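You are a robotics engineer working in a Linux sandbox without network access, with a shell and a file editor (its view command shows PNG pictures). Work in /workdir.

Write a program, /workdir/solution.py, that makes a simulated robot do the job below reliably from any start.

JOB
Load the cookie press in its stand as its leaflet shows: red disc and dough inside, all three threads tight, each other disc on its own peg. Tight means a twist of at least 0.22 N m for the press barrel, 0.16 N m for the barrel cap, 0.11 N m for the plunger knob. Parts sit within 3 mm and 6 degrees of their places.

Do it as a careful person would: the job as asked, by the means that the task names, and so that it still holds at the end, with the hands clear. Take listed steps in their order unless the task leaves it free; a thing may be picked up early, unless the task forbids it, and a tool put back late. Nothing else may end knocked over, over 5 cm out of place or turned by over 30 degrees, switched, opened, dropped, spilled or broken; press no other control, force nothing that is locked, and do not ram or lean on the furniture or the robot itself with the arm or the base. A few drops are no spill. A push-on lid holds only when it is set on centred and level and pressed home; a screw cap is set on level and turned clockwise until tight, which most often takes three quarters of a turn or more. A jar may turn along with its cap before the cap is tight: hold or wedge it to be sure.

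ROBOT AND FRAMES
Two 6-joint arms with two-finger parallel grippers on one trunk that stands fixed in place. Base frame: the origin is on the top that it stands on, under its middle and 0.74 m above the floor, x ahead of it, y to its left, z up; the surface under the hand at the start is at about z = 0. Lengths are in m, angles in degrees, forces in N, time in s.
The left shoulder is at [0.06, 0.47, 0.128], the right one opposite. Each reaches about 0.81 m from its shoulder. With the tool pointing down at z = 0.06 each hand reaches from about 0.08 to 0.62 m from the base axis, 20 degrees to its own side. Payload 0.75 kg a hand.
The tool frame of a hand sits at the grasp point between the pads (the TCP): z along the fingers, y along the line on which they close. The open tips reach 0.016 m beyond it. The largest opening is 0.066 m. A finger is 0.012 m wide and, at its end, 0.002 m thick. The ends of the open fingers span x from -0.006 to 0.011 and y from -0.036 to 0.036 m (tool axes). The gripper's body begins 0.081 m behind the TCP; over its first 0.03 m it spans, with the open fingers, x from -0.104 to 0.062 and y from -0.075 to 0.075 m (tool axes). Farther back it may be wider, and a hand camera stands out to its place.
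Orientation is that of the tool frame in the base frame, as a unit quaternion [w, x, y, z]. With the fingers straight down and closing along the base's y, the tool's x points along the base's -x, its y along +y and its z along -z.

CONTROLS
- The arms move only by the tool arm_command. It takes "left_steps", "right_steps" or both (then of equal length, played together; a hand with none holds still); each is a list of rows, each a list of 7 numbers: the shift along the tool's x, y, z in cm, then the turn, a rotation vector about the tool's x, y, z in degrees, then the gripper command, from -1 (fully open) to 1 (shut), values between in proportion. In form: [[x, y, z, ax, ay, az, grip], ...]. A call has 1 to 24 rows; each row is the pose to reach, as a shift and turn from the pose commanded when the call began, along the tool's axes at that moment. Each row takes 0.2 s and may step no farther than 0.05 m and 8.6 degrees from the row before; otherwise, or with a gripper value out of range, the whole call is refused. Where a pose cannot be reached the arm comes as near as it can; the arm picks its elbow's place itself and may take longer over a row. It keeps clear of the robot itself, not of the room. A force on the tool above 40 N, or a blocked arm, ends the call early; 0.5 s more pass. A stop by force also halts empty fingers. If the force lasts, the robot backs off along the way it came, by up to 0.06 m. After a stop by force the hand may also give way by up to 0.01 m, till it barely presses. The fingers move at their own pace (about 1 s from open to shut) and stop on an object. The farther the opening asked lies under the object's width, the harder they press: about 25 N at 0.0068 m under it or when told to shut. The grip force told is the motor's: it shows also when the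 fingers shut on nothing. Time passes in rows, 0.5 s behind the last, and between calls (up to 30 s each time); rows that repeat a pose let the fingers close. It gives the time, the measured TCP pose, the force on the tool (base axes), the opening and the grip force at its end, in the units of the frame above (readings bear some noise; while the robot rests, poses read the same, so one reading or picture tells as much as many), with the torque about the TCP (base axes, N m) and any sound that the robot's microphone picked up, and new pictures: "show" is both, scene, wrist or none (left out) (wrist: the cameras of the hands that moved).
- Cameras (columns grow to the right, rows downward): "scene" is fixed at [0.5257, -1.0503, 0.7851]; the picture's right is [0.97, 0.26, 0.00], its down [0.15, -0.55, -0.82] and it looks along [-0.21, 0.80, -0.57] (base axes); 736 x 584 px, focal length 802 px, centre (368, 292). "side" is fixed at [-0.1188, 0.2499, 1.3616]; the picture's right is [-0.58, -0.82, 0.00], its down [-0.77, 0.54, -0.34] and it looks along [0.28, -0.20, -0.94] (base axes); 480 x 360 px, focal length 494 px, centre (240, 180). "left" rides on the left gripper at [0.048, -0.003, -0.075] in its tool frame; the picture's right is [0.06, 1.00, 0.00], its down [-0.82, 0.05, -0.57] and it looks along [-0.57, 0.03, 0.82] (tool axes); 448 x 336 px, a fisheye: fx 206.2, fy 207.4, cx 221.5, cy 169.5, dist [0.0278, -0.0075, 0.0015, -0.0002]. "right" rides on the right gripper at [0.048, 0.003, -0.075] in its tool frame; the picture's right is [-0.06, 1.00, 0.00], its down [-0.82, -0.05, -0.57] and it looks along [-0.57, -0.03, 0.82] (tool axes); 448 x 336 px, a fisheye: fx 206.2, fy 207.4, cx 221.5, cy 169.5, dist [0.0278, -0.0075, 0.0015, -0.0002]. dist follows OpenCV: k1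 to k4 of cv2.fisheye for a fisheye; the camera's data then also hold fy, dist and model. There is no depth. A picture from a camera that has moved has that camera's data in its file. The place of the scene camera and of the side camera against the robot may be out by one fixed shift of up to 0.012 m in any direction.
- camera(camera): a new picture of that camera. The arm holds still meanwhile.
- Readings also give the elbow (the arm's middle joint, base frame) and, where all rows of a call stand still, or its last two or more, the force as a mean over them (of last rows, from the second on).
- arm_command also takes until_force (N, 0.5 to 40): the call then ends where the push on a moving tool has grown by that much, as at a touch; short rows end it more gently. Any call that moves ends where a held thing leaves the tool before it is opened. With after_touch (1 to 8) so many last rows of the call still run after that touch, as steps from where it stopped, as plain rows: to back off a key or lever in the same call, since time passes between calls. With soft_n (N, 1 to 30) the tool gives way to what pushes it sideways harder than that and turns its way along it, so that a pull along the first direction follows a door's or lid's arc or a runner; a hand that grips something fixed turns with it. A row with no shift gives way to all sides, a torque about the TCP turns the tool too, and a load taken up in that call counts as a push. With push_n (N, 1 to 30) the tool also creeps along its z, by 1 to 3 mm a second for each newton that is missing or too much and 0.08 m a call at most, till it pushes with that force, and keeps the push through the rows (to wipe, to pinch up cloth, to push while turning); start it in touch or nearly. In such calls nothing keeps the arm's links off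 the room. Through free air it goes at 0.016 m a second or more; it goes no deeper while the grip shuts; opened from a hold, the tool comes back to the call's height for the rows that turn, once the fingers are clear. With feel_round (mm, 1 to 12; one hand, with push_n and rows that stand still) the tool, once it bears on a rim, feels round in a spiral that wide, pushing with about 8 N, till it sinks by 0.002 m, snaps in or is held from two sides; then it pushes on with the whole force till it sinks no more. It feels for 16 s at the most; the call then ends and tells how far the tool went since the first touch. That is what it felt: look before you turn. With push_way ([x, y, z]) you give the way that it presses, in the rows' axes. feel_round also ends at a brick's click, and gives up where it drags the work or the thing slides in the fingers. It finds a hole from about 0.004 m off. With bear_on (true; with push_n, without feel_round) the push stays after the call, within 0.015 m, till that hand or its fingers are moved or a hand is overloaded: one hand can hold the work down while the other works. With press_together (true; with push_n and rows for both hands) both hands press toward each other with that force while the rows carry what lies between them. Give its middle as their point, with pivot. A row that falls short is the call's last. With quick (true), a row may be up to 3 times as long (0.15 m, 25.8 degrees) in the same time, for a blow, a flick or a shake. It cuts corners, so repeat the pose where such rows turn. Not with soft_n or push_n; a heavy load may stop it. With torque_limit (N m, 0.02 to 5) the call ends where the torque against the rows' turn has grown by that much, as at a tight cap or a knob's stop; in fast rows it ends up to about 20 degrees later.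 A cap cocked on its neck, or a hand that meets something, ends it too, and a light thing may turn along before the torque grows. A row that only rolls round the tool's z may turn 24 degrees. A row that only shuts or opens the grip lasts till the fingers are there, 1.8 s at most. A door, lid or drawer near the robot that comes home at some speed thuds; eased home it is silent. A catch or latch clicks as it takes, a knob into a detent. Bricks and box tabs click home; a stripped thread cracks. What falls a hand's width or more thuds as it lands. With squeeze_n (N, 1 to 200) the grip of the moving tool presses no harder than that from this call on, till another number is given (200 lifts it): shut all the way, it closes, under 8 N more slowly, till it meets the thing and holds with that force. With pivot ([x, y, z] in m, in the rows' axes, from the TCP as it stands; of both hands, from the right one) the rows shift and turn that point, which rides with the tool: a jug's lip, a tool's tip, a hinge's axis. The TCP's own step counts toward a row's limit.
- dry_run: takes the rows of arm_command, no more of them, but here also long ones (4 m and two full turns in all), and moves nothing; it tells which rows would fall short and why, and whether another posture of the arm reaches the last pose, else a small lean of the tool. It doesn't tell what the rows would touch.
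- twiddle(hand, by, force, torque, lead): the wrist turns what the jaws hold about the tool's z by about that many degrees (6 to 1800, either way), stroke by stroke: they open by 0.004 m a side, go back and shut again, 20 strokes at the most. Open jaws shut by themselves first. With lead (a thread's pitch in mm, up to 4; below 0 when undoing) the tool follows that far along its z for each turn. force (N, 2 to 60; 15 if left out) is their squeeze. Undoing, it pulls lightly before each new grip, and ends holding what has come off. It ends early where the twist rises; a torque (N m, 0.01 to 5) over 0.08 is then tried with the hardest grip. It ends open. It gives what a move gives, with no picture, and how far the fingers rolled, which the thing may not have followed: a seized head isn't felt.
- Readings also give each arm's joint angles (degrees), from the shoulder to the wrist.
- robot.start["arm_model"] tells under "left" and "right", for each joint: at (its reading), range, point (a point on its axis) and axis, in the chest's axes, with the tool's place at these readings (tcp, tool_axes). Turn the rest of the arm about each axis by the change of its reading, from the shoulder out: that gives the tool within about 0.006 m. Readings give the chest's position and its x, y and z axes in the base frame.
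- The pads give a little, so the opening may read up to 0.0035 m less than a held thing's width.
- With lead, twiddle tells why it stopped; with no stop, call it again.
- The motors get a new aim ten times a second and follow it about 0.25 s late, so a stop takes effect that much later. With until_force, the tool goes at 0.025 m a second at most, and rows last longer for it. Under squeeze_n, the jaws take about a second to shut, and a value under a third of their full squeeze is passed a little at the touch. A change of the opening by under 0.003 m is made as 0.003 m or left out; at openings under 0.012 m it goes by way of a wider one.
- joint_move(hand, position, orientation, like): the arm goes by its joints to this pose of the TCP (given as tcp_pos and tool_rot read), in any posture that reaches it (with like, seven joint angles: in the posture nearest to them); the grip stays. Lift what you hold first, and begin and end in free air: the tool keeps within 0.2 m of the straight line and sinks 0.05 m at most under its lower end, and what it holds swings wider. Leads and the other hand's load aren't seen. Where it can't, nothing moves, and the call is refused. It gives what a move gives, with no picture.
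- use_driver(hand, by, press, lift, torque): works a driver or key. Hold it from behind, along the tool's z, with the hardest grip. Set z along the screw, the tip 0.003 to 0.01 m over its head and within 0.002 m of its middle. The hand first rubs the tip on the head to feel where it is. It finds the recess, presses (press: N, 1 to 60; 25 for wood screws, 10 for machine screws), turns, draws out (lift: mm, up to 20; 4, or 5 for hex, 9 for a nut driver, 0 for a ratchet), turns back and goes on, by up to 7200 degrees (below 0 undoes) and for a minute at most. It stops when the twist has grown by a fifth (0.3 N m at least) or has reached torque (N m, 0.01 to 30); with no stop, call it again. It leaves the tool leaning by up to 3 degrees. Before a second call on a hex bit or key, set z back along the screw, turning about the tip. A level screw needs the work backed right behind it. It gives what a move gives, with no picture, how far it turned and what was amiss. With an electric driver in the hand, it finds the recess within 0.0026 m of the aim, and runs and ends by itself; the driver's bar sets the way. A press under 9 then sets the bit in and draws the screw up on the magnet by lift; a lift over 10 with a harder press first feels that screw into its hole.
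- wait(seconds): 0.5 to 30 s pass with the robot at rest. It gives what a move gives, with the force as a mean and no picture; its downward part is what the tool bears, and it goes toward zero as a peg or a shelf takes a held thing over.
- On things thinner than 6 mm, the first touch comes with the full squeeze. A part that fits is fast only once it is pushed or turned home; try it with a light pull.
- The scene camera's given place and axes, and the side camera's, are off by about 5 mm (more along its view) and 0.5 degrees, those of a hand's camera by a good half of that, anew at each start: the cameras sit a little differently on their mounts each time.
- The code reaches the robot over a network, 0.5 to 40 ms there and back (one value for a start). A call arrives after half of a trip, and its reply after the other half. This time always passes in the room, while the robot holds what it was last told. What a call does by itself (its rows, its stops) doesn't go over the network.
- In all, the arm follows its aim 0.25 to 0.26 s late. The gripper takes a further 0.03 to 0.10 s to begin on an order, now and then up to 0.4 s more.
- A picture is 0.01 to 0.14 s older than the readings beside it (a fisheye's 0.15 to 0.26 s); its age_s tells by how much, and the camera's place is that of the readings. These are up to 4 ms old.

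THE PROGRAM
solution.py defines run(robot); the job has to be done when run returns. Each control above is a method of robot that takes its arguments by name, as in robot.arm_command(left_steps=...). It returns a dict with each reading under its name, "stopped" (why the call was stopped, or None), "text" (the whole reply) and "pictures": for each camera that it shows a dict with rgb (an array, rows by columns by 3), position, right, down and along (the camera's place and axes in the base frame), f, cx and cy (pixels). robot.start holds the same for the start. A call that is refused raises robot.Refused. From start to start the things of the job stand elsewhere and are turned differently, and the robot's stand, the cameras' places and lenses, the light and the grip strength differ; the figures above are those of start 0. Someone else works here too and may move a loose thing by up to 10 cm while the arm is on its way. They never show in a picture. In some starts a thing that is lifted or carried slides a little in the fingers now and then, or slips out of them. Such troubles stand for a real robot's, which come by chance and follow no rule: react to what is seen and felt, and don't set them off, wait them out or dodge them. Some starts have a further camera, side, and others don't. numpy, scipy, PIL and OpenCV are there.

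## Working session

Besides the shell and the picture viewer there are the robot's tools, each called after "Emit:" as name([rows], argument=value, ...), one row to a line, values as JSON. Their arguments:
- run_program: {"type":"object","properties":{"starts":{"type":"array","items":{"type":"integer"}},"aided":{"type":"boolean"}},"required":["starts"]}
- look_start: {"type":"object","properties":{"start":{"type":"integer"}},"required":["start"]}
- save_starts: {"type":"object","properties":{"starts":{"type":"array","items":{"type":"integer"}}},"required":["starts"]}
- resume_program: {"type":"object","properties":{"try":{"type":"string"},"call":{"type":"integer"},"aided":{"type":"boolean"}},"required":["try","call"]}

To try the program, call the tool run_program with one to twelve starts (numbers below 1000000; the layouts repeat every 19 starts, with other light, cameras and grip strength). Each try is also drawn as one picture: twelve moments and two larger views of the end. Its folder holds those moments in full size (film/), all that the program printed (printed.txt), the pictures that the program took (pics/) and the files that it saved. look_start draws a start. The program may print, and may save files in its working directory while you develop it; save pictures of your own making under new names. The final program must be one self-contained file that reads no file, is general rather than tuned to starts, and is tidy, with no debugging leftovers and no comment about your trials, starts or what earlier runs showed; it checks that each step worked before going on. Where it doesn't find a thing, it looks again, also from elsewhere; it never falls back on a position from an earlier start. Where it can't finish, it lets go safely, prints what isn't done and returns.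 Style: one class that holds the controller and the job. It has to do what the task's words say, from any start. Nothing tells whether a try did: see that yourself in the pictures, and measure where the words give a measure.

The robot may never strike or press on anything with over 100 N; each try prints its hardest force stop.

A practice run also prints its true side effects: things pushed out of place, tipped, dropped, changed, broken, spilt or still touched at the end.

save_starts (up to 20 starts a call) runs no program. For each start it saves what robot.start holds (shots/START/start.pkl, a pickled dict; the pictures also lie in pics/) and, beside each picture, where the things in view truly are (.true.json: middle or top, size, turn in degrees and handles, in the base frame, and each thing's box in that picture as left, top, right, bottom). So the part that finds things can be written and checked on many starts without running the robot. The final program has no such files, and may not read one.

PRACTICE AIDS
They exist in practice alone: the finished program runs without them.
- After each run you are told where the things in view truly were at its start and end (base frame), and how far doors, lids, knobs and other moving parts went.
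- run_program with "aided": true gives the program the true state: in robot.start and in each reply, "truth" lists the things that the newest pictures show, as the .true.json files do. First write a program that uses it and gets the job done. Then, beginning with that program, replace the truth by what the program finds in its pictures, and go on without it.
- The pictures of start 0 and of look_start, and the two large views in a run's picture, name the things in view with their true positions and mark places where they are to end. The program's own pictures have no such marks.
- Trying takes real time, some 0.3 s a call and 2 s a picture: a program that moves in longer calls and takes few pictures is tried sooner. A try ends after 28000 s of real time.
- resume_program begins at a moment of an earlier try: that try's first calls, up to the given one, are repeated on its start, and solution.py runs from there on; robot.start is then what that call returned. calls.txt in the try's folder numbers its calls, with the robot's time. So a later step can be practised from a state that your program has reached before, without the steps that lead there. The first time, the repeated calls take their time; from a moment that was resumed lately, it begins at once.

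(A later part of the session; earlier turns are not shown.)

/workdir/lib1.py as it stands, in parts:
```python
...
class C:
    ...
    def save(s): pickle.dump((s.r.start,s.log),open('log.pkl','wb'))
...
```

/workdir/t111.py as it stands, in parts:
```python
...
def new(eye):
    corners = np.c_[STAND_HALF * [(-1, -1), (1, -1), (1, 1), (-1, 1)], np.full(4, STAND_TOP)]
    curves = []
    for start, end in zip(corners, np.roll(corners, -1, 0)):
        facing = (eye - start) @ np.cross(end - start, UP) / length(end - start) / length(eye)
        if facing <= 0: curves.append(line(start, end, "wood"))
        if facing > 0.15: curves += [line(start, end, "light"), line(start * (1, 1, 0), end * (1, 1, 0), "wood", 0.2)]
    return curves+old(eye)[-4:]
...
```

```bash
cd /workdir && cat src/f_screw.py; cat src/e_hands.py; sed -n 1,20p src/e_hands2.py; sed -n 150,400p src/e_hands2.py
```

```text
    # ------------------------------------------------------------ screwing

    def sweeps(self, arm, name):
        """For a hand that turns a part: each lean with its postures in clockwise order, None where there is none."""
        frame = pose(self.places[name][:3, 3])
        for lean in np.array([0, 12, 22, 35]) * DEG:
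            grasp = grasp_frame(THREADS[name].grip, lean, TURNING_PAD)
            spins = self.bearing(arm, frame[:3, 3]) + np.arange(160, -161, -10) * DEG
            tools = [frame @ on_table(0, 0, spin) @ inverse(grasp) for spin in spins]
            postures = [self.solve(arm, tool) if self.solve(arm, shifted(tool, 0.045 * UP)) is not None else None
                        for tool in tools]
            postures = [q if q is not None and abs(q[4]) > 20 * DEG
                        and self.clearance(arm, [q], ["arm", *self.placed], OPENING)[0] > 0.01 else None for q in postures]
            yield lean, postures

    def holds(self, arm, thread, place):
        """The ways in which a hand can come in from the side and hold a thread's base, whose axis runs through `place`."""
        frame = on_table(*place[:2, 3])
        for lean, aside, climb in product(thread.leans, np.arange(-75, 76, 15) * DEG, (0.01, 0.035)):
            yaw = self.bearing(arm, frame[:3, 3]) + aside
            tool = frame @ on_table(0, 0, yaw + np.pi * (lean < 0)) @ inverse(grasp_frame(thread.height, lean * DEG, thread.pad))
            back = turn_z(yaw) @ (-0.06, 0, climb)
            path = [self.solve(arm, shifted(tool, share * back)) for share in (0, 0.5, 1)]
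            if all(q is not None for q in path) and np.ptp(path, axis=0).max() < 45 * DEG:
                room = self.clearance(arm, path, ["arm", thread.base, "red", "dough"], PARTS[thread.base].opening, True).min()
                cost = 0.5 * abs(path[0][3]) + 6 * max(20 * DEG - abs(path[0][4]), 0) + 150 * max(0.012 - room, 0) + 20 * climb
                if room > 0.001:
                    yield SimpleNamespace(arm=arm, thread=thread, axis=frame[:2, 3], tool=tool, back=back, q=path[0], cost=cost)

    def choose_screwing(self, name):
        """The holding hand's way in, and the turning hand's first posture and stroke beside it."""
        best = SimpleNamespace(cost=np.inf)
        for arm in self.arms:
            holds = list(self.holds(self.other(arm), THREADS[name], self.places[name]))
            for lean, postures in self.sweeps(arm, name):
                spheres = [None if q is None else self.spheres(arm, q, OPENING) for q in postures]
                for hold in holds:
                    others = self.spheres(hold.arm, hold.q, PARTS[THREADS[name].base].opening)
                    first = None
                    for k, own in enumerate(spheres):
                        if own is None or separation(own, others) < 0.01:
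                            first = None
                        elif first is None or np.abs(postures[k] - postures[k - 1]).max() > 25 * DEG:
                            first = k
                        elif k - first > 4 and (cost := hold.cost + 4 * lean + 25 / (k - first)) < best.cost:
                            stroke = (k - first) * 10 * DEG
                            best = SimpleNamespace(cost=cost, arm=arm, hold=hold, q=postures[first], stroke=stroke)
        if np.isinf(best.cost):
            raise Trouble(f"the hands cannot get at the {name} part together")
        return best

    def screwed(self, arm, name, tool, angle, near, push=0.0):
        """The posture that has followed a part's thread from `tool` by `angle` and aims lower by `push`, or None."""
        thread = THREADS[name]
        depth = (PARTS[name].seat - thread.seat) / thread.turns * angle / (2 * np.pi) + 0.002 + push
        goal = shifted(about(apply(tool, (0, 0, TURNING_PAD[2])), -angle * UP) @ tool, -depth * UP)
        q = self.solve(arm, goal, near, bend=0.5 * LEAST_BEND)
        return q if q is not None and np.abs(q - near).max() < 25 * DEG else None

    def run_down(self, arm, name, tool, angle):
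        """Turn briskly. Returns whether a twist stopped the hand."""
        path = [self.joints(arm)]
        for turned in np.linspace(0, angle, 2 + int(angle / (7 * DEG)))[1:]:
            if (q := self.screwed(arm, name, tool, turned, path[-1])) is None:
                break
            path.append(q)
        return "torque" in (self.follow(arm, path[1:], free=False, torque_limit=RUNNING_TORQUE) or "")

    def wind_up(self, arm, name, tool, angle, pushing):
        """Turn on step by step. Returns whether the wrist has felt the twist that is wanted.

        A stop on torque is of no use here: the hand runs past it and comes back, which loosens the thread.
        """
        thread = THREADS[name]
        twists, push = [0] * thread.readings, 0.0
        for turned in np.linspace(0, angle, 2 + int(angle / (4 * DEG)))[1:]:
            if pushing and arm.push < KNOB_PUSH:
                push += 0.0013
            if (q := self.screwed(arm, name, tool, turned, self.joints(arm), push)) is None:
                break
            self.follow(arm, [q], free=False)
            twists.append(arm.twist)
            if not pushing and np.mean(twists[-thread.readings:]) > thread.torque:
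                return True
        if pushing:
            self.press(arm, -0.8 * push)
        return False

    def stroke(self, arm, holder, name, tool, angle, manner):
        """Grip a part and turn it clockwise: "run" it down briskly, "wind" it up, or "push" on it while winding.

        Returns whether the twist ended the stroke.
        """
        base = THREADS[name].base
        if self.sink(arm, tool) > 0.004:
            raise Trouble(f"the fingers do not get round the {name} part")
        self.set_fingers(arm, 0)
        before = self.tool(arm)
        self.press(arm, 0.002)
        self.set_fingers(holder, 0)
        for hand, part in ((arm, name), (holder, base)):
            if abs(hand.gap - PARTS[part].width + 0.001) > 0.004:
                raise Trouble(f"the {hand.name} hand does not hold the {part} part")
        if manner == "run":
            ended = self.run_down(arm, name, before, angle)
        else:
            ended = self.wind_up(arm, name, before, angle, manner == "push")
        turned = (heading(before[:3, 1]) - heading(self.tool(arm)[:3, 1]) + 10 * DEG) % (2 * np.pi) - 10 * DEG
        self.turns[name] += turned / (2 * np.pi)
        self.set_fingers(holder, PARTS[base].opening)
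        self.set_fingers(arm, OPENING)
        return ended

    def trim_height(self, arm, goal):
        """Aim a resting hand higher or lower if it is off a pose's height; its joints creep as their friction gives."""
        if abs(high := self.miss(arm, goal)[2]) > 0.0025:
            self.press(arm, np.clip(high, -0.004, 0.004))

    @contextmanager
    def reaching_in(self, hold, mark):
        """Have a hand's open fingers round a thread's base, after measuring its axis on the part `mark`.

        A level move says little of the joints' friction, so the height is set last.
        """
        arm, opening = hold.arm, PARTS[hold.thread.base].opening
        self.set_fingers(arm, opening)
        view = self.view_stand(arm, np.array([WELL_X, 0, hold.thread.height]), (30, 15, 45, 0))
        shift = np.r_[self.sight_placed(view, mark) - hold.axis, 0]
        if length(shift) > 0.008:
            raise Trouble(f"the {mark} part has moved")
        hold.tool = shifted(hold.tool, shift)
        self.travel(arm, self.solve(arm, shifted(hold.tool, hold.back)))
        try:
            for share in (0.7, 0):
                goal = shifted(hold.tool, share * hold.back)
                self.settle(arm, goal, back=0.2 * hold.back)
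                for _ in range(6):
                    self.trim_height(arm, goal)
            yield
        finally:
            self.set_fingers(arm, opening)
            self.glide(arm, shifted(hold.tool, hold.back), 0.01, free=False)

    def screw(self, name):
        """Bring one hand in to hold a thread's base while the other turns the part tight."""
        plan, mark = self.choose_screwing(name), "barrel" if name == "barrel" else "cap"
        arm, thread = plan.arm, THREADS[name]
        grasp = inverse(self.forward(arm, plan.q)) @ pose(self.places[name][:3, 3])
        self.park(arm)
        self.set_fingers(arm, OPENING)
        with self.reaching_in(plan.hold, mark):
            try:
                twisted = self.turn_tight(arm, plan.hold, name, mark, plan.q, grasp, plan.stroke)
            finally:
                self.set_fingers(arm, OPENING)
                self.lift(arm, 0.03)
        self.places[name] = self.home(name, thread.seat)
        self.tight.append(name)
        self.withdraw()
        self.check_thread(arm, name, twisted)

    def check_thread(self, arm, name, twisted):
        """Look how far a part has gone down its thread: it may need more turns, or not have caught at all."""
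        thread = THREADS[name]
        travel = PARTS[name].seat - thread.seat
        high = 0.0 if self.is_seated(arm, name) else self.foot(name) - thread.seat
        if twisted and high < 0.0025:
            return
        self.tight.remove(name)
        if 0.0025 <= high < travel - 0.0015:
            self.turns[name] = thread.turns * (1 - high / travel)
            raise Trouble(f"the {name} part is not yet down")
        self.placed.remove(name)
        self.turns[name] = 0.0
        raise Trouble(f"the {name} part turns without its thread")

    def turn_tight(self, arm, hold, name, mark, q, grasp, angle):
        """Run a part down its thread stroke by stroke, and wind it up when it is near its seat; False if no twist is felt.

        A twist that comes early may be a passing touch, so it is tried twice more. The plunger's thin
        rod slips in the holding hand before the knob is tight, so the knob gets two more strokes with
        a growing push: then the dough holds the plunger's head as well.
        """
        thread, part = THREADS[name], PARTS[name]
        low = part.height - thread.grip + 0.012
        tool = pose(self.places[name][:3, 3]) @ inverse(grasp)
        self.travel(arm, self.solve(arm, shifted(tool, (low + 0.012) * UP), q, bend=0.5 * LEAST_BEND))
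        manners = ["run"] * 3 + ["wind"] + ["push"] * 2 * (name == "knob")
        for _ in range(3 + len(manners) + int(max(thread.turns - self.turns[name], 0) * 2 * np.pi / angle)):
            left = (thread.turns - self.turns[name]) * 2 * np.pi
            if left < 30 * DEG:
                manners = [manner for manner in manners if manner != "run"]
            axis = self.sight_placed(self.without(self.look(arm), [name] if name != mark else []), mark)
            foot = np.interp(self.turns[name], (0, thread.turns), (part.seat, thread.seat))
            self.places[name] = on_table(*axis, z=self.stand[2, 3] + foot)
            tool = self.places[name] @ inverse(grasp)
            self.settle(arm, shifted(tool, low * UP), 0.0007 if name == "cap" else 0.0012)
            self.trim_height(hold.arm, hold.tool)
            wanted = left - 12 * DEG if manners[0] == "run" else 100 * DEG
            if self.stroke(arm, hold.arm, name, tool, min(angle, wanted), manners[0]) or manners[0] == "push":
                del manners[0]
            self.lift(arm, low + 0.012 - self.miss(arm, tool)[2])
            if not manners:
                return True
            self.swing(arm, self.solve(arm, shifted(tool, (low + 0.012) * UP), q, bend=0.5 * LEAST_BEND))
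        return False

    # ------------------------------------------------------------ choosing grasps

    def stance(self, arm, frame, grasp, rise, ignore, gap=OPENING):
        """The best tool pose for holding a part at `frame`, with a free way up by `rise`, and its cost.

        On the drainer, fingers that close along its rails would land on them. A stretched arm
        has no reach to spare for a part that slides in the fingers. A pose on the way to which
        the hand has met something is the last choice.
        """
        rails = self.rails * (abs(frame[2, 3] - DRAINER_TOP) < 0.003)
        best = SimpleNamespace(cost=np.inf)
        for spin in np.arange(0, 360, 15) * DEG:
            tool = frame @ on_table(0, 0, spin) @ inverse(grasp)
            if abs(tool[2, 1]) > 0.2:
                continue
            path = [self.solve(arm, shifted(tool, z * UP)) for z in (0, rise / 2, rise)]
            if any(q is None for q in path):
                continue
            q = np.array(path)
            cost = (0.8 * np.abs(q[:, 3]).max() + 0.25 * np.abs(q[:, 5]).max() + 6 * max(abs(rails @ tool[:2, 1]) - 0.55, 0)
                    + 6 * max(25 * DEG - np.abs(q[:, 4]).min(), 0) + 6 * max(42 * DEG - q[:, 2].min(), 0))
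            cost += 5 * sum(length((tool - each)[:3, 3]) < 0.015 and np.abs(tool - each).max() < 0.15 for each in self.blocked)
            if cost < best.cost and np.ptp(q, axis=0).max() < 50 * DEG:
                room = self.clearance(arm, path, ignore, gap, landing=True).min()
                cost += 150 * max(0.015 - room, 0) if room > 0.001 else np.inf
                if cost < best.cost:
                    best = SimpleNamespace(cost=cost, tool=tool, spin=spin, q=path[0], room=room)
        return best

    def home(self, name, z):
        """A part's upright pose over its place, with its foot at the height `z`."""
        receiver = PARTS[name].receiver
        if receiver == "stand":
            return self.stand @ on_table(*PEGS.get(name, (WELL_X, 0)), z=z)
        return on_table(*self.places[receiver][:2, 3], z=z + self.stand[2, 3])

    @staticmethod
    def clear_height(name):
        """The height at which a part's foot is well clear of all that it goes into or over."""
        return PARTS["knob" if name == "cap" else name].rim + 0.025

    def touching(self, name, frame):
        """What a hand need not keep clear of while it holds a part at `frame`: the part, and in its place what bears it."""
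        at_home = length((frame - self.home(name, 0))[:2, 3]) < 0.02
        return [name] if not at_home else [name, name + " peg"] if name in PEGS else [name, *self.placed]

    def home_stance(self, arm, name, grasp, ignore=()):
        part = PARTS[name]
        """Let go and rise.

        Fingers that cannot open are wedged in something: they close a little so as not to lift it, and try again higher up.
        """
        name, arm.held = arm.held, None
        for _ in range(ATTEMPTS):
            self.set_fingers(arm, PARTS[name].opening)
            if arm.gap > PARTS[name].opening - 0.005:
                break
            self.set_fingers(arm, arm.gap - 0.004, DOUGH_SQUEEZE)
            self.lift(arm, 0.01)
        self.lift(arm, self.headroom(name, self.places[name]) + (0.045 if name == "cap" else 0.015))

    def free_spots(self, name):
        """Points of the table with room for a part, the nearest to the well first."""
        spots = table_grid(0.03, 0, np.array([[0.1, -0.3], [0.52, 0.4]])).reshape(-1, 3)
        rooms = [length(np.maximum(np.abs(apply(inverse(self.stand), spots)[:, :2]) - STAND_HALF, 0)),
                 -apply(inverse(self.leaflet), spots)[:, 0], length(spots) - 0.06]
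        rooms += [length((spots - arm.shoulder)[:, :2]) - 0.12 for arm in self.arms]
        trays = self.trays + [frame[:3, 3] for frame in self.places.values() if self.on_tray(frame)]
        rooms += [length((spots - tray)[:, :2]) - 0.06 for tray in trays]
        rooms += [length((spots - middle(other, frame))[:, :2]) - self.extent(other)
                  for other, frame in self.places.items() if other != name]
        spots = spots[np.min(rooms, axis=0) > self.extent(name) + 0.025]
        return spots[np.argsort(length(spots - self.home("ring", 0)[:3, 3]))]

    @staticmethod
    def extent(name):
        part = PARTS[name]
        return np.hypot(part.radius, part.height / 2) if name == "barrel" else part.radius

    def landing(self, arm, name, rest):
        """The tool's pose for setting a part down as at `rest`, best where a hand can bring it on to its place; or None."""
        yaws = np.arange(0, 360, 45) * DEG if tilt(rest) > 45 * DEG else (0,)
        best, tool = np.inf, None
        for rank, spot in enumerate(self.free_spots(name)[::2]):
            for yaw in yaws:
                frame = on_table(*spot[:2], yaw) @ rest
                stance = self.stance(arm, frame, arm.grasp, self.headroom(name, rest) + 0.035, [name, "arm"])
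                if stance.cost < best:
                    cost = stance.cost + min(self.choose_grasp(name, frame, not is_tipped(name, frame)).cost, 50)
                    if cost < best:
                        best, tool = cost, stance.tool
            if best < 2 + 0.3 * rank:
                break
        return tool

    def set_down(self, arm):
        """Put the held part on a free spot of the table, or else where it was: the barrel on its side, all else on its foot.

        If the grasp doesn't allow that, it is put down a quarter turn from there.
        """
        name, arm.held = arm.held, None
        tools = (self.landing(arm, name, resting(name, angle * DEG)) for angle in ((90, 0) if name == "barrel" else (0, 90)))
        tool = next((each for each in tools if each is not None), arm.taken)
        arm.held, place = name, tool @ arm.grasp
        self.travel(arm, self.solve(arm, shifted(tool, (self.headroom(name, place) + 0.035) * UP)))
        self.settle(arm, shifted(tool, 0.01 * UP), 0.003)
        self.sink(arm, shifted(tool, -0.001 * UP), 0.003, LIGHT_TOUCH)
        self.release(arm)
        self.places[name] = place

    def lift(self, arm, rise):
        q = self.joints(arm)
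        path = self.straight(arm, q, shifted(self.tool(arm), rise * UP), 0.01)
        self.follow(arm, path or [self.raised(arm, q, z) for z in np.linspace(0, rise, 6)[1:]], free=False)

    @staticmethod
    def carrying(arm, frame, yaw):
        """The tool's pose that has the held part upright at `frame`, with the hand's heading `yaw`."""
        tool = pose(frame[:3, 3]) @ inverse(arm.grasp)
        return about(frame[:3, 3], (yaw + np.pi / 2 - heading(tool[:3, 1])) * UP) @ tool

    def ease(self, arm, tool, depth):
        """Enter a close fit edge first: dip one edge past the rim, slide till it bears, and come upright.

        `tool` has the held part upright with its foot at the rim. The barrel goes in with its far edge first.
        """
        name, foot = arm.held, apply(tool, arm.grasp[:3, 3])
        (lean, back, dip), outward = EASING[name], -1 if name == "cap" else 1
        keys = [(lean, -back, 0.004), (lean, -back, -0.7 * dip), (lean, 0.0015, -dip),
                (0, 0.0015, -min(dip, depth)), (0, 0.0005, -depth)]
        keys = np.vstack([keys[:1]] + [np.linspace(a, b, 5)[1:] for a, b in zip(keys, keys[1:])])
        options = []
        for share, way in product((1, 0.65), np.cross(tool[:3, 1], UP) * [[1], [-1]]):
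            poses = [shifted(about(foot + PARTS[name].radius * way, share * angle * np.cross(UP, way)) @ tool,
                             outward * slide * way + z * UP) for angle, slide, z in keys]
            path = [self.solve(arm, each, self.joints(arm), bend=0.5 * LEAST_BEND) for each in poses]
            if all(q is not None for q in path):
                room = self.clearance(arm, path[8:9], [name, *self.placed], landing=True)[0]
                leading = way @ tool[:3, 2] if name == "barrel" else 0
                options.append((min(room, 0.02) + 0.01 * path[0][2] + 0.1 * (share + leading), poses, path))
        if not options:
            return self.sink(arm, shifted(tool, -depth * UP), 0.002)
        _, poses, path = max(options, key=lambda option: option[0])
        self.settle(arm, poses[0], 0.001, point=arm.grasp[:3, 3])
        self.follow(arm, path[1:], free=False)
        return self.sink(arm, poses[-1], 0.002)

    def sight_ring(self, arm):
        """Measure the ring past the held red disc in the last picture. Returns how far the disc is beside its axis."""
        with suppress(Trouble):
            self.sight_placed(self.without(arm.view, ["red"]), "ring")
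        return length((self.places["red"] - self.places["ring"])[:2, 3])

    def centre_disc(self, arm, yaw):
        """Bring the red disc into the middle of the ring's mouth by eye; False if it stays aside.

        The fingers don't fit into the ring beside it, so it has to sink the rest of the way without touching the rim.
        """
        self.sight_ring(arm)
        for attempt in range(6):
            tool = self.carrying(arm, self.home("red", PARTS["red"].rim - 0.002), yaw)
            self.settle(arm, shifted(tool, 0.006 * UP), 0.0005, point=arm.grasp[:3, 3])
            self.glide(arm, tool, 0.002, free=False)
            self.sight_held(arm)
            if self.sight_ring(arm) < 0.0008 + 0.0001 * attempt:
                return True
        return False

    def enter(self, arm, yaw, offset, rim, floor, wary):
        """Lower the held part from over `rim` toward `floor`. Returns the height at which its foot then shows.

        If `wary`, it first makes sure that the stand is still there.
        """
        name = arm.held
        self.settle(arm, self.carrying(arm, self.home(name, rim + 0.012), yaw), 0.004)
        self.sight_held(arm)
        if wary and self.stand_has_moved(arm):
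            return np.inf
        if name == "red":
            return self.foot(name) if self.centre_disc(arm, yaw) else np.inf
        if name == "knob":
            self.sight_rod(arm)
        tool = shifted(self.carrying(arm, self.home(name, rim), yaw), offset)
        if name in EASING and rim <= PARTS[name].rim:
            self.ease(arm, tool, rim - floor)
        else:
            self.settle(arm, shifted(tool, 0.005 * UP), point=arm.grasp[:3, 3])
            self.sink(arm, shifted(tool, (floor - rim) * UP), 0.002)
        self.sight_held(arm)
        return self.foot(name)

    def foot(self, name):
        """The height of a part's foot over the table under the stand."""
        return self.places[name][2, 3] - self.stand[2, 3]

    def barrel_has_caught(self, arm):
        """Only one end of the barrel is caught by the ring's thread; the other hand's camera sees how deep it is."""
        watcher = self.other(arm)
        view = self.view_stand(watcher, np.array([WELL_X, 0, 0.06]), (30, 15, 45, 0))
        self.park(watcher)
        past = hide(view, apply(shifted(self.places["barrel"], 0.012 * UP), hull_points("barrel")))
        aside = length(self.sight_placed(past, "ring") - self.places["barrel"][:2, 3])
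        caught, sunk, rim = PARTS["barrel"].seat, THREADS["barrel"].seat, PARTS["barrel"].rim
        doubt = 4e-4, 4e-4, 0.004, 0.03, 0.03, 1e-4
        seen = best_supported(fit([view], part_shape("barrel"), self.home("barrel", z), doubt, (2.5, 2.5))
                              for z in (caught, sunk, rim))
        foot = seen.pose[2, 3] - self.stand[2, 3]
        if aside > 0.008 or foot > rim - 0.002 or not shows("barrel", seen):
            raise Trouble("the barrel is not in the ring")
        return foot > (caught + 2 * sunk) / 3

    def knob_has_caught(self, arm):
        """Raised and moved from side to side, a knob that has caught its thread takes the rod along."""
        tool, rod = self.tool(arm), []
        for aside in (0, 0.004, -0.004, 0):
            self.glide(arm, shifted(tool, 0.016 * UP + aside * tool[:3, 1]), 0.004, free=False)
            if aside:
                self.look(arm)
                rod.append(self.sight_rod(arm))
        caught = length(rod[0] - rod[1]) > 0.0012
        if caught:
            self.places["plunger"][:3, 3] = np.mean(rod, axis=0)
            self.sink(arm, tool, 0.004)
        return caught

    def insert(self, arm):
        """Bring the held part to its place and let it go."""
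        name, yaw, stand = arm.held, None, None
        part = PARTS[name]
        floor = THREADS[name].seat - 0.003 if name == "barrel" else max(part.release - 0.001, part.rim - 0.012)
        step = 0.0012 if name == "knob" else 0.0015
        # A tight barrel brings the ring along, which meets the well's edge that much later.
        late = part.seat - THREADS[name].seat if name in self.tight else 0
        for ahead, aside in GROPING:
            if yaw is None:
                self.sight_held(arm)
                yaw = self.aim_at_home(arm)
                above = self.carrying(arm, self.home(name, self.clear_height(name)), yaw)
                self.travel(arm, self.solve(arm, above, bend=0.5 * LEAST_BEND))
            wary, stand = stand is None or length((self.stand - stand)[:2, 3]) > 0.005, self.stand
            offset = turn_z(yaw) @ (ahead, aside, 0) * step
            foot = self.enter(arm, yaw, offset, ROD_ENTRY, ROD_ENTRY - 0.016, wary) if name == "cap" else 0
            if foot < ROD_ENTRY - 0.012:
                foot = self.enter(arm, yaw, offset, part.rim - late, floor, wary)
            if foot < part.inside - late and (name != "knob" or self.knob_has_caught(arm)):
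                break
            self.lift(arm, self.clear_height(name) - self.places[name][2, 3])
            if np.isinf(foot) or name != "knob":
                yaw = None
        else:
            raise Trouble(f"the {name} part does not go into its place")
        if name == "barrel" and name not in self.tight:
            caught, self.barrel_end_known = self.barrel_has_caught(arm), True
            if not caught:
                self.lift(arm, 0.04)
                arm.grasp = arm.grasp @ end_for_end(name)
                raise Trouble("the barrel's thread did not catch, so its other end goes down")
        rest = max(self.foot(name) - part.release, 0)
        self.sink(arm, shifted(self.tool(arm), -rest * UP), push=LIGHT_TOUCH)
        (self.release_dough if name == "dough" else self.release)(arm)

    def release_dough(self, arm):
        """The dough drops the rest of the way and may tip the press over, so the other hand holds the barrel if it can."""
        holder = self.other(arm)
        holds = [hold for hold in self.holds(holder, THREADS["cap"], self.places["barrel"])
                 if self.clearance(holder, [hold.q], ["stand", *self.placed], OPENING)[0] > 0.01]
        for hold in sorted(holds, key=lambda each: each.cost)[:ATTEMPTS]:
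            with suppress(Trouble), self.reaching_in(hold, "barrel"):
                self.set_fingers(holder, 0)
                self.release(arm)
            if not arm.held:
                break
        else:
            self.release(arm)
        with suppress(Trouble):
            self.park(holder)

    def aim_at_home(self, arm):
        """Measure what is to receive the held part, and return the heading that the hand is to have there."""
        name = arm.held
        part = PARTS[name]
        stance = self.home_stance(arm, name, arm.grasp)
        if not np.isinf(stance.cost):
            point = np.array([*PEGS.get(name, (WELL_X, 0)), min(part.rim, 0.12)])
            view = self.view_stand(arm, point, (0, 15, 30, 45), heading(stance.tool[:3, 1]) - np.pi / 2)
            if name == "knob":
                self.places["plunger"][:2, 3] = self.sight_placed(view, "cap")
                self.sight_rod(arm)
            elif name == "barrel":
                # A ring that has left the well hangs on the barrel's thread, and goes back with it.
                self.places["ring"] = self.home("ring", PARTS["ring"].seat)
                if name not in self.tight:
                    with suppress(Trouble):
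                        self.sight_placed(view, "ring")
            elif part.receiver != "stand":
                self.sight_placed(view, part.receiver)
            stance = self.home_stance(arm, name, arm.grasp)
        if np.isinf(stance.cost):
            raise Trouble(f"the {arm.name} hand cannot bring the {name} part to its place")
```

View /workdir/runs/115_start195/film.png

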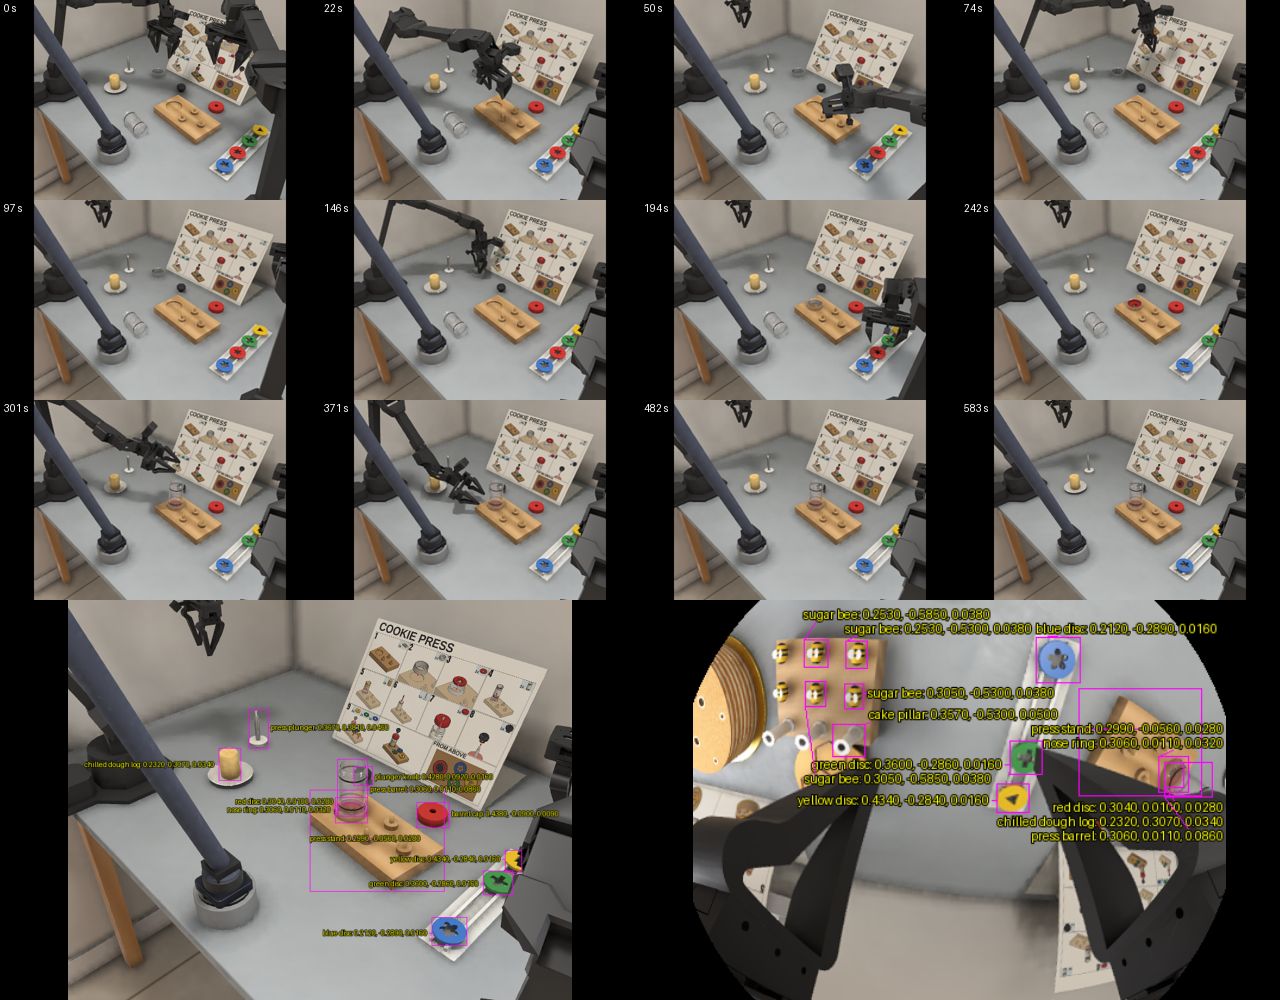

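View /workdir/runs/115_start197/film.png

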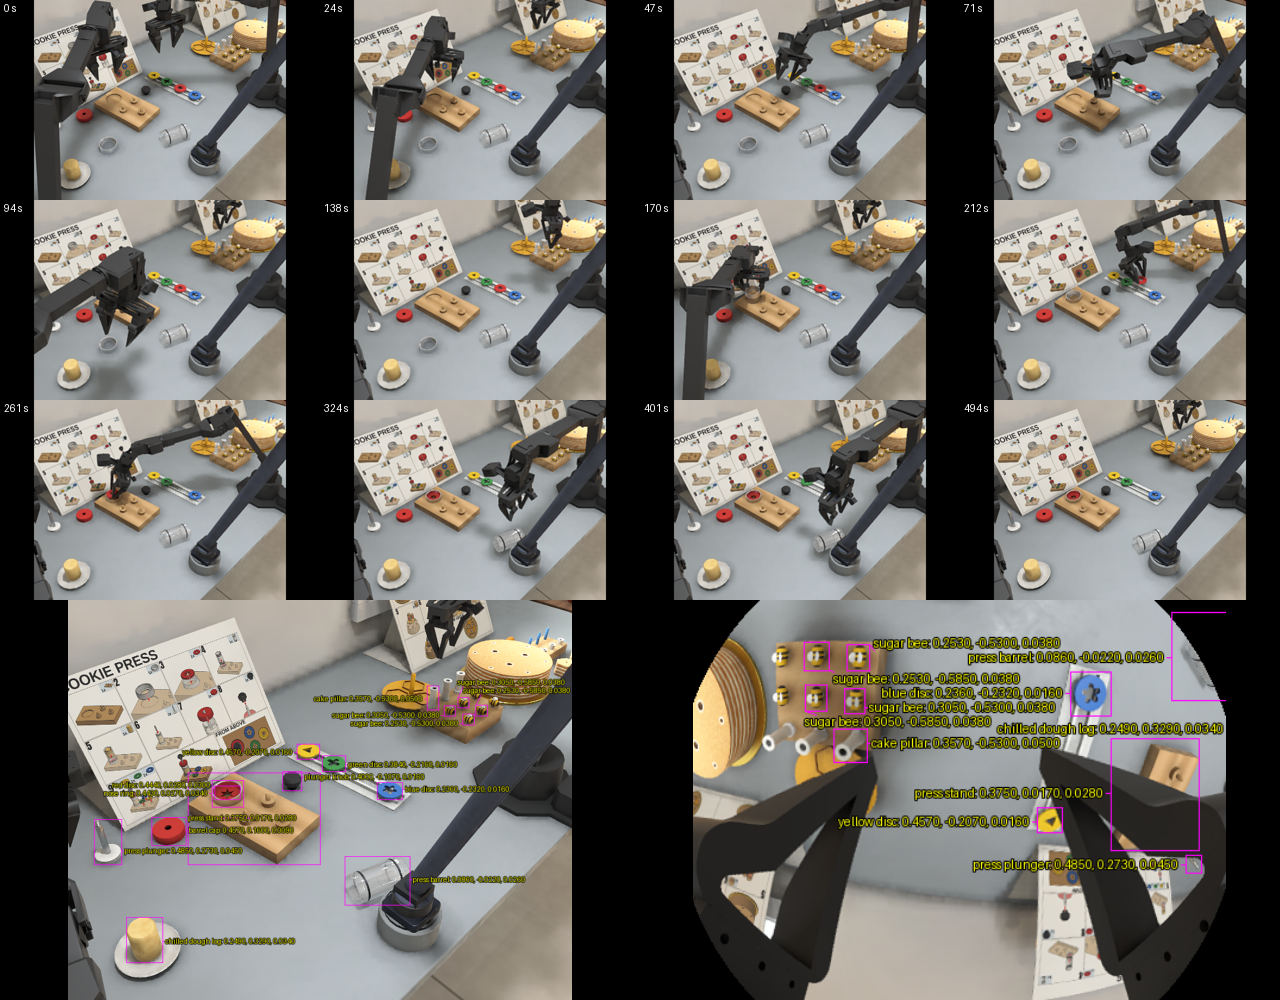

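```bash
cd /workdir && cat src/d_see2.py; sed -n 225,335p src/c_motion.py; python3 -c "
from PIL import Image
ims=[Image.open('runs/115_start195/pics/%s.png'%n).resize((672,504)) for n in ['309_right','324_left','332_right','475_right']]
W=Image.new('RGB',(1344,1008))
for i,m in enumerate(ims): W.paste(m,((i%2)*672,(i//2)*504))
W.save('v/a.png')"; ls runs/115_start195/pics | grep png | tr '\n' ' '
```

```text
    # ------------------------------------------------------------ finding and measuring things

    def survey(self, shift=0.0):
        """Look over the whole table, note the leaflet and the loose parts that rest as usual, and return the pictures."""
        views = []
        for arm in self.arms:
            self.park(self.other(arm))
            for x, y in ((0.56, 0), (0.5, 0.1), (0.5, 0.3), (0.3, 0.3), (0.3, 0.1), (0.1, 0.1), (0.1, 0.28)):
                with suppress(Trouble):
                    target = np.array([x + shift, (y + shift) * arm.side, 0])
                    views.append(self.overlook(arm, target, (0.32, 0.36), (0, 10, 20, 30, 40, 50, -20, -30)))
        if self.leaflet is None:
            guesses = likely_poses(views, leaflet_shape, pose(), np.arange(-14, 15, 2) * DEG, LEAFLET_AREA, 0.004)
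            fits = [fit(views, leaflet_shape, guess, (0.01, 0.02, 1e-4, 1e-4, 1e-4, 0.05)) for _, guess in guesses]
            self.leaflet = best_supported(fits).pose
        views = [self.table_only(view) for view in views]
        if self.clutter is None:
            self.clutter = clutter(views)
        for name in PARTS:
            if name not in [*self.placed, *self.lost]:
                merit, place = max(candidates(views, name), key=lambda each: each[0], default=(0, None))
                if merit > 0.65:
                    self.note_place(name, place, views)
        discs = [frame[:2, 3] for name, frame in self.places.items() if name in DISCS and self.on_tray(frame)]
        if len(discs) > 1:
            self.rails = np.linalg.svd(discs - np.mean(discs, axis=0))[2][0]
        return views

    def table_only(self, view):
        """The same view without the leaflet's drawings and the parts that are in their places."""
        across, up = np.meshgrid(np.linspace(-1, 1, 9), np.linspace(0, 1, 7))
        sheet = np.stack([up * LEAFLET_DEPTH, across * LEAFLET_HALF_WIDTH, up * LEAFLET_HEIGHT], axis=-1).reshape(-1, 3)
        return self.without(hide(view, apply(self.leaflet, sheet)), self.placed)

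    def note_place(self, name, place, views):
        """The barrel's ends look alike: its foot is where the ring is, or else nearest to where it was."""
        if name == "barrel" and name in self.tight:
            place = max(place, place @ end_for_end(name), key=lambda end: ring_signs(views, end))
        elif name == "barrel" and place[:3, 2] @ self.places.get(name, place)[:3, 2] < 0:
            place = place @ end_for_end(name)
        self.places[name] = place
        self.lost.discard(name)

    def inspect(self, name, guess):
        """Look closely and from three sides at where a part may be, and note how it lies; False if it isn't there."""
        centre, views = middle(name, guess), []
        arm = min(self.arms, key=lambda each: length(each.shoulder - centre))
        distances = max(0.17, 0.11 + PARTS[name].height) + np.array([0, 0.03, 0.07, 0.11])
        self.park(self.other(arm))
        for aside in (-75, 0, 75):
            with suppress(Trouble):
                views.append(self.overlook(arm, centre, distances, (15, 0, 30, 45), self.bearing(arm, centre) + aside * DEG))
        place, share = closest_match(views, name, guess) if views else (None, 0)
        if found := share > 0.58:
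            self.note_place(name, place, views)
        return found

    def pick_out(self, views, name, bounds=TABLE):
        """Inspect the likeliest places at which pictures show a part, whichever way up; False if it is at none."""
        guesses, tried = candidates(views, name, bounds, fallen=True), []
        others = [middle(other, frame)[:2] for other, frame in self.places.items() if other != name]
        guesses += [(merit, pose(point)) for merit, point in newcomers(views, self.clutter)
                    if all(length(point[:2] - each) > 0.04 for each in others)]
        guesses += [(0.6, self.places[name])] if name in self.places else []
        for merit, place in sorted(guesses, key=lambda each: -each[0]):
            centre = middle(name, place)[:2]
            if merit > 0.5 and len(tried) < 5 and all(length(centre - each) > 0.03 for each in tried):
                tried.append(centre)
                if self.inspect(name, place):
                    return True
        return False

    def take_stock(self):
        views = self.survey()
        for name in PARTS:
            if name not in self.places:
                self.pick_out(views, name)

    def search(self, arm, name):
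        """Find a part that isn't where it was: first near there, then all over the table."""
        self.lost.add(name)
        with suppress(Trouble, KeyError):
            centre = middle(name, self.places[name]) * (1, 1, 0)
            views = [self.overlook(arm, centre, (0.3, 0.26, 0.34), yaw=self.bearing(arm, centre) + aside * DEG)
                     for aside in (60, -60)]
            if self.pick_out([self.table_only(view) for view in views], name, centre[:2] + [[-0.16], [0.16]]):
                return
        if not any(self.pick_out(self.survey(shift), name) for shift in (0.0, 0.05, -0.05)):
            raise Trouble(f"the {name} part is not to be seen")

    def fit_part(self, view, name, doubt):
        frame = self.places[name]
        return best_supported(fit([view], loose_shape(name, frame), frame, doubt, reaches)
                              for reaches in ((5, 2.5, 2.5), (14, 8, 4, 2.5, 2.5)))

    def sight(self, view, name, doubt):
        """A part's pose as a picture shows it, or None if it isn't near its place."""
        seen = self.fit_part(view, name, doubt)
        return seen.pose if shows(name, seen) else None

    def sight_held(self, arm):
        """Measure how the held part sits between the pads, where it may have slid or turned."""
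        name, view = arm.held, self.look(arm)
        shape = held_dough_shape(arm.grasp[1, :3], arm.gap) if name == "dough" else loose_shape(name, self.places[name])
        pads, grasp = view.tool @ pose(PAD), pose(-PAD) @ arm.grasp
        fits = [fit([view], shape, pads @ grasp, GRIPPED, (6, 3, 2.5), pads)]
        if fits[0].share < 0.85:
            slides = 0.005 * np.array([(0, 0, 0), (1, 0, 0), (-1, 0, 0), (0, 0, 1), (0, 0, -1), (0, 0, 2)])
            fits += [fit([view], shape, pads @ pose(slide, turn_y(angle * DEG)) @ grasp, GRIPPED, (8, 4, 2.5), pads)
                     for slide, angle in product(slides, (0, -12, 12, -24, 24))]
        changes = [as_nudge(inverse(pads) @ each.pose @ inverse(grasp)) for each in fits]
        best = fits[np.argmax([each.share - 8 * length(x[:3]) - 0.25 * length(x[3:]) for each, x in zip(fits, changes)])]
        if shows(name, best):
            arm.grasp, self.places[name] = inverse(view.tool) @ best.pose, best.pose

    def sight_rod(self, arm):
        """Measure the plunger's rod across the line of sight of the last picture, and return its place."""
        view, frame = self.without(arm.view, [arm.held]), self.places["plunger"]
        pivot = on_table(*frame[:2, 3], heading(frame[:3, 3] - view.pose[:3, 3]))
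        seen = fit([view], rod_shape, frame, (1e-4, 0.003, 1e-4, 1e-4, 1e-4, 1e-4), (9, 5, 2.5, 2.5), pivot)
        if seen.support > 3:
            self.places["plunger"] = seen.pose
        return self.places["plunger"][:3, 3].copy()

    def fit_stand(self, view):
        view = self.without(view, self.placed + [arm.held for arm in self.arms if arm.held])
        level = on_table(*self.stand[:2, 3], heading(self.stand[:, 0]))
        return best_supported(fit([view], stand_shape, level, STANDING, reaches) for reaches in ((3, 2.5, 2.5), (8, 4, 2.5, 2.5)))

    def stand_has_moved(self, arm):
        """Whether the last picture, taken past a held part, shows that the stand isn't at its place."""
        seen = self.fit_stand(arm.view)
        return seen.visible > 20 and (seen.share < 0.4 or length((seen.pose - self.stand)[:2, 3]) > 0.008)

    def track_stand(self, view):
        """Update the place of the stand and of all that is on it; False if it isn't near its place."""
        seen = self.fit_stand(view)
        if seen.share < 0.65 or seen.support < 15:
            return False
        self.move_stand(seen.pose)
        return True

    def move_stand(self, frame):
        stand = on_table(*frame[:2, 3], heading(frame[:, 0]), frame[2, 3])
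        for name in self.placed:
            self.places[name] = stand @ inverse(self.stand) @ self.places[name]
        self.stand = stand

    def search_stand(self, arm):
        """Look from farther off for a stand that has been moved, with all that is on it."""
        before = self.stand
        for shift in 0.08 * np.array([(0, 0, 0), (1, 0, 0), (-1, 0, 0), (0, 1, 0), (0, -1, 0)]):
            with suppress(Trouble):
                view = self.overlook(arm, before[:3, 3] + shift, (0.33, 0.3, 0.27), (0, 10, 20, 30, 40))
                guess, best, found = stand_guess(view), 0.65, before
                for each in (guess, guess @ on_table(0, 0, np.pi)):
                    self.move_stand(each)
                    seen = self.fit_stand(view)
                    merit = seen.share + 0.05 * each[:3, 0] @ before[:3, 0]
                    if seen.support > 35 and merit > best:
                        best, found = merit, seen.pose
                self.move_stand(found)
                if found is not before:
                    return
        raise Trouble("the stand is not to be seen")

    def view_stand(self, arm, point, pitches, yaw=None):
        """A close picture of a point of the stand's frame, wherever the stand may have got to."""
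        for distance, aside in ((0.17, 0), (0.2, 0), (0.2, 35), (0.23, -35)):
            target = apply(self.stand, point)
            towards = (self.bearing(arm, target) if yaw is None else yaw) + aside * DEG
            view = self.overlook(arm, target, distance + np.array([0, 0.03, 0.07, 0.11]), pitches, towards)
            if self.track_stand(view):
                return view
            self.search_stand(arm)
        raise Trouble("the stand does not keep its place")

    def sight_placed(self, view, name):
        """Measure a part that is in the stand, and return the middle of its top."""
        seen = self.sight(view, name, SEATED)
        if seen is None:
            raise Trouble(f"the {name} part is not in its place")
        self.places[name][:2, 3] = apply(seen, PARTS[name].height * UP)[:2]
        return self.places[name][:2, 3].copy()

    def is_seated(self, arm, name):
        """Look whether a part sits in its place, in doubt from a second side. If it lies near it instead, that is noted."""
        part = PARTS[name]
        seat = THREADS[name].seat if name in self.tight else part.seat
        point = np.array([*PEGS.get(name, (WELL_X, 0)), seat + part.height / 2])
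        for aside in (0, 50 * DEG * arm.side):
            view = self.view_stand(arm, point, (30, 15, 45, 0), self.bearing(arm, apply(self.stand, point)) + aside)
            self.places[name] = self.home(name, seat)
            if self.shows_seated(view, name):
                return True
        return False

    def shows_seated(self, view, name):
        """The red disc may still hang aslant: the barrel's rim presses it down, or else cannot reach its own seat."""
        frame = self.places[name]
        face = shifted(frame, PARTS[name].height * UP)
        if name == "red":
            return tint(view, "red", face, 0.019) > 0.5
        if name == "dough":
            return tint(view, "red", frame, 0.019) < 0.16 and tint(view, "wood", face, 0.01) > 0.15
        upright, cocked = (self.fit_part(view, name, doubt) for doubt in (UPRIGHT, COCKED))
        if name == "barrel":
            cocked = best_supported([cocked, *leaning_barrels(view, frame)])
        seen = upright if upright.support > 0.85 * cocked.support else cocked
        if not shows(name, seen):
            return False
        error = (seen.pose - frame)[:3, 3]
        play = 0.0035 if name in ("ring", "barrel") else 0.006
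        lowest = -0.0025 if name == "barrel" and name not in self.tight else -0.0045
        highest = 0.0025 if name in self.tight else 0.0045
        if length(error[:2]) < play and lowest < error[2] < highest and tilt(seen.pose) < 5 * DEG:
            return True
        self.places[name] = seen.pose
        return False
    def swing(self, arm, q, splits=2):
        """Go to joint angles by the joints; this also tells exactly where the arm is aimed."""
        if q is None:
            raise Trouble(f"the {arm.name} arm's goal is out of its reach")
        arm.learnt_lag[:] = 0
        aim = q - arm.offsets - self.lag(arm, q)[(q > self.joints(arm)).astype(int), np.arange(6)]
        tool = self.forward(arm, aim)
        try:
            reply = self.robot.joint_move(
                hand=arm.name, position=tool[:3, 3].tolist(),
                orientation=np.roll(Rotation.from_matrix(tool[:3, :3]).as_quat(), 1).tolist(),
                like=np.insert(aim * arm.sign / DEG, 2, 0).tolist())
        except self.robot.Refused:
            if splits:
                for stop in ((self.joints(arm) + q) / 2, q):
                    self.swing(arm, stop, splits - 1)
            else:
                self.follow(arm, [q])
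            return
        arm.aim = None
        self.note(reply)
        if reply["stopped"] or np.abs(self.joints(arm) - q).max() > 20 * DEG:
            raise Trouble(f"the {arm.name} arm did not arrive: {reply['stopped']}")
        arm.aim = aim

    def set_fingers(self, arm, gap, squeeze=200):
        arm.grip = float(np.clip(1 - 2 * gap / OPENING, -1, 1))
        return self.send(arm, [arm.aim] * 4, squeeze_n=squeeze)

    # ------------------------------------------------------------ keeping clear

    def spheres(self, arm, q, gap=None):
        """Spheres that cover the arm, the hand and what it holds."""
        elbow, wrist, tool = self.chain(arm, q)
        finger = FINGER_SPHERES + (0, (arm.gap if gap is None else gap) / 2, 0, 0)
        local = [BODY_SPHERES, np.stack([finger, finger * (1, -1, 1, 1)], axis=1).reshape(-1, 4)]
        if arm.held:
            part = PARTS[arm.held]
            heights = np.linspace(0.008, part.height - 0.008, 1 + int(part.height / 0.025))
            rim = circle(part.radius - 0.008, 0, None, count=8).points
            points = apply(arm.grasp, (rim + heights[:, None, None] * UP).reshape(-1, 3))
            local.append(np.c_[points, np.full(len(points), 0.009)])
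        local = np.vstack(local)
        corner = arm.shoulder + arm.upper * (turn_z(q[0]) @ turn_y(q[1]))[:, 2]
        return np.vstack([np.r_[corner, 0.02], np.c_[np.linspace(elbow, wrist, 8)[:-1], np.full(7, 0.04)],
                          np.c_[apply(tool, local[:, :3]), local[:, 3]]])

    def clearance(self, arm, path, ignore=(), gap=None, landing=False):
        """For each posture of a path, the least distance of the arm from the room and the robot.

        When `landing`, the fingertips and what they hold may come down to the table or the stand.
        Till the leaflet has been seen, the whole back of the table counts as taken up by it.
        """
        own = np.array([self.spheres(arm, q, gap) for q in path])
        excused = 0.02 * landing * (own[..., 3] < 0.01)
        points, other = own[..., :3], self.other(arm)

        def from_box(frame, half, top):
            local = apply(inverse(frame), points)
            return length(np.maximum(np.abs(local) - (*half, top), 0))

        def from_post(centre, radius, top):
            return np.hypot(np.maximum(length(points[..., :2] - centre[:2]) - radius, 0), np.maximum(points[..., 2] - top, 0))

        rooms = [points[..., 2] + excused, ROOM[0] - points[..., 0], ROOM[1] - points[..., 1]]
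        for each in self.arms:
            rooms += [from_post(each.shoulder, 0.105, 0.015), from_post(each.shoulder, 0.07, 0.15)]
        balls = MAST_SPHERES if "arm" in ignore else np.vstack([MAST_SPHERES, self.spheres(other, self.joints(other))])
        rooms.append((length(points[:, :, None] - balls[:, :3]) - balls[:, 3]).min(-1))
        leaflet = on_table(TABLE_BACK, 0) if self.leaflet is None else self.leaflet
        ahead, aside, up = np.moveaxis(apply(inverse(leaflet), points), -1, 0)
        before = (up * LEAFLET_DEPTH - ahead * LEAFLET_HEIGHT) / np.hypot(LEAFLET_DEPTH, LEAFLET_HEIGHT)
        beside = 0 if self.leaflet is None else np.maximum(np.abs(aside) - LEAFLET_HALF_WIDTH, 0)
        rooms.append(np.hypot(np.maximum(np.maximum(before, up - LEAFLET_HEIGHT), 0), beside))
        rooms.append(np.maximum(points[..., 1] - TABLE[0, 1] + 0.04, points[..., 2] - 0.16))
        if not self.places:
            rooms.append(points[..., 2] - 0.09)
        if self.stand is not None and "stand" not in ignore:
            rooms.append(from_box(self.stand, STAND_HALF, STAND_TOP) + excused * (points[..., 2] > STAND_TOP - 0.003))
            rooms += [from_post(apply(self.stand, (*peg, 0)), BOSS_RADIUS, PEG_TOP)
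                      for name, peg in PEGS.items() if name + " peg" not in ignore]
        for name, frame in self.places.items():
            if name not in ignore and name != arm.held:
                part = PARTS[name]
                local = apply(inverse(frame), points)
                beyond = np.abs(local[..., 2] - part.height / 2) - part.height / 2
                rooms.append(np.hypot(np.maximum(length(local[..., :2]) - part.radius, 0), np.maximum(beyond, 0)))
        return (np.min(rooms, axis=0) - own[..., 3]).min(1)

    def apart(self, arm, path):
        """The least distance from the other arm along a path."""
        others = self.spheres(self.other(arm), self.joints(self.other(arm)))
        return min(separation(self.spheres(arm, q), others) for q in path)

    def raised(self, arm, q, rise, tuck=0.0):
        """A posture with the wrist higher by `rise`, and drawn in by `tuck` (below 0: out) or as far as that needs."""
        way = self.chain(arm, q)[1] - arm.shoulder + rise * UP
        out = min(length(way[:2]) - tuck, np.sqrt(max(self.reach(arm) ** 2 - way[2] ** 2, 0)))
        first = self.wrist_joints(arm, arm.shoulder + turn_z(q[0]) @ (max(out, 0.15), 0, way[2]))
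        pitch = q[4] + (q[1] + q[2] - first[1] - first[2]) * np.cos(q[3])
        return np.r_[first, q[3], np.clip(pitch, *(arm.limits[4] + (6 * DEG, -6 * DEG))), q[5]]

    def travel(self, arm, goal, margin=0.025):
        """Go to a posture: up, across and down, as low as keeps clear of everything.

        Loose parts may have been moved, so a long way leads over the tallest of them.
        """
        if goal is None:
            raise Trouble(f"the {arm.name} arm's goal is out of its reach")
        start = self.joints(arm)
        first, last = (self.forward(arm, q)[:3, 3] for q in (start, goal))
000_left.png 000_right.png 000_scene.png 000_side.png 004_left.png 008_left.png 011_left.png 015_left.png 018_left.png 022_left.png 025_left.png 029_left.png 032_left.png 036_left.png 039_left.png 044_right.png 048_right.png 051_right.png 055_right.png 058_right.png 062_right.png 065_right.png 069_right.png 072_right.png 076_right.png 079_right.png 085_left.png 089_left.png 092_left.png 096_left.png 099_left.png 102_left.png 106_left.png 109_left.png 115_right.png 118_right.png 122_right.png 125_right.png 129_right.png 132_right.png 135_right.png 145_left.png 148_left.png 157_left.png 163_left.png 170_left.png 178_left.png 184_left.png 193_right.png 196_right.png 199_right.png 208_right.png 214_right.png 220_right.png 228_right.png 233_right.png 236_right.png 246_left.png 249_left.png 256_left.png 261_left.png 270_left.png 280_left.png 283_right.png 292_left.png 297_left.png 309_right.png 324_left.png 332_right.png 347_left.png 355_right.png 371_left.png 380_right.png 395_left.png 405_right.png 420_left.png 428_right.png 444_left.png 451_right.png 466_left.png 475_right.png 
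```

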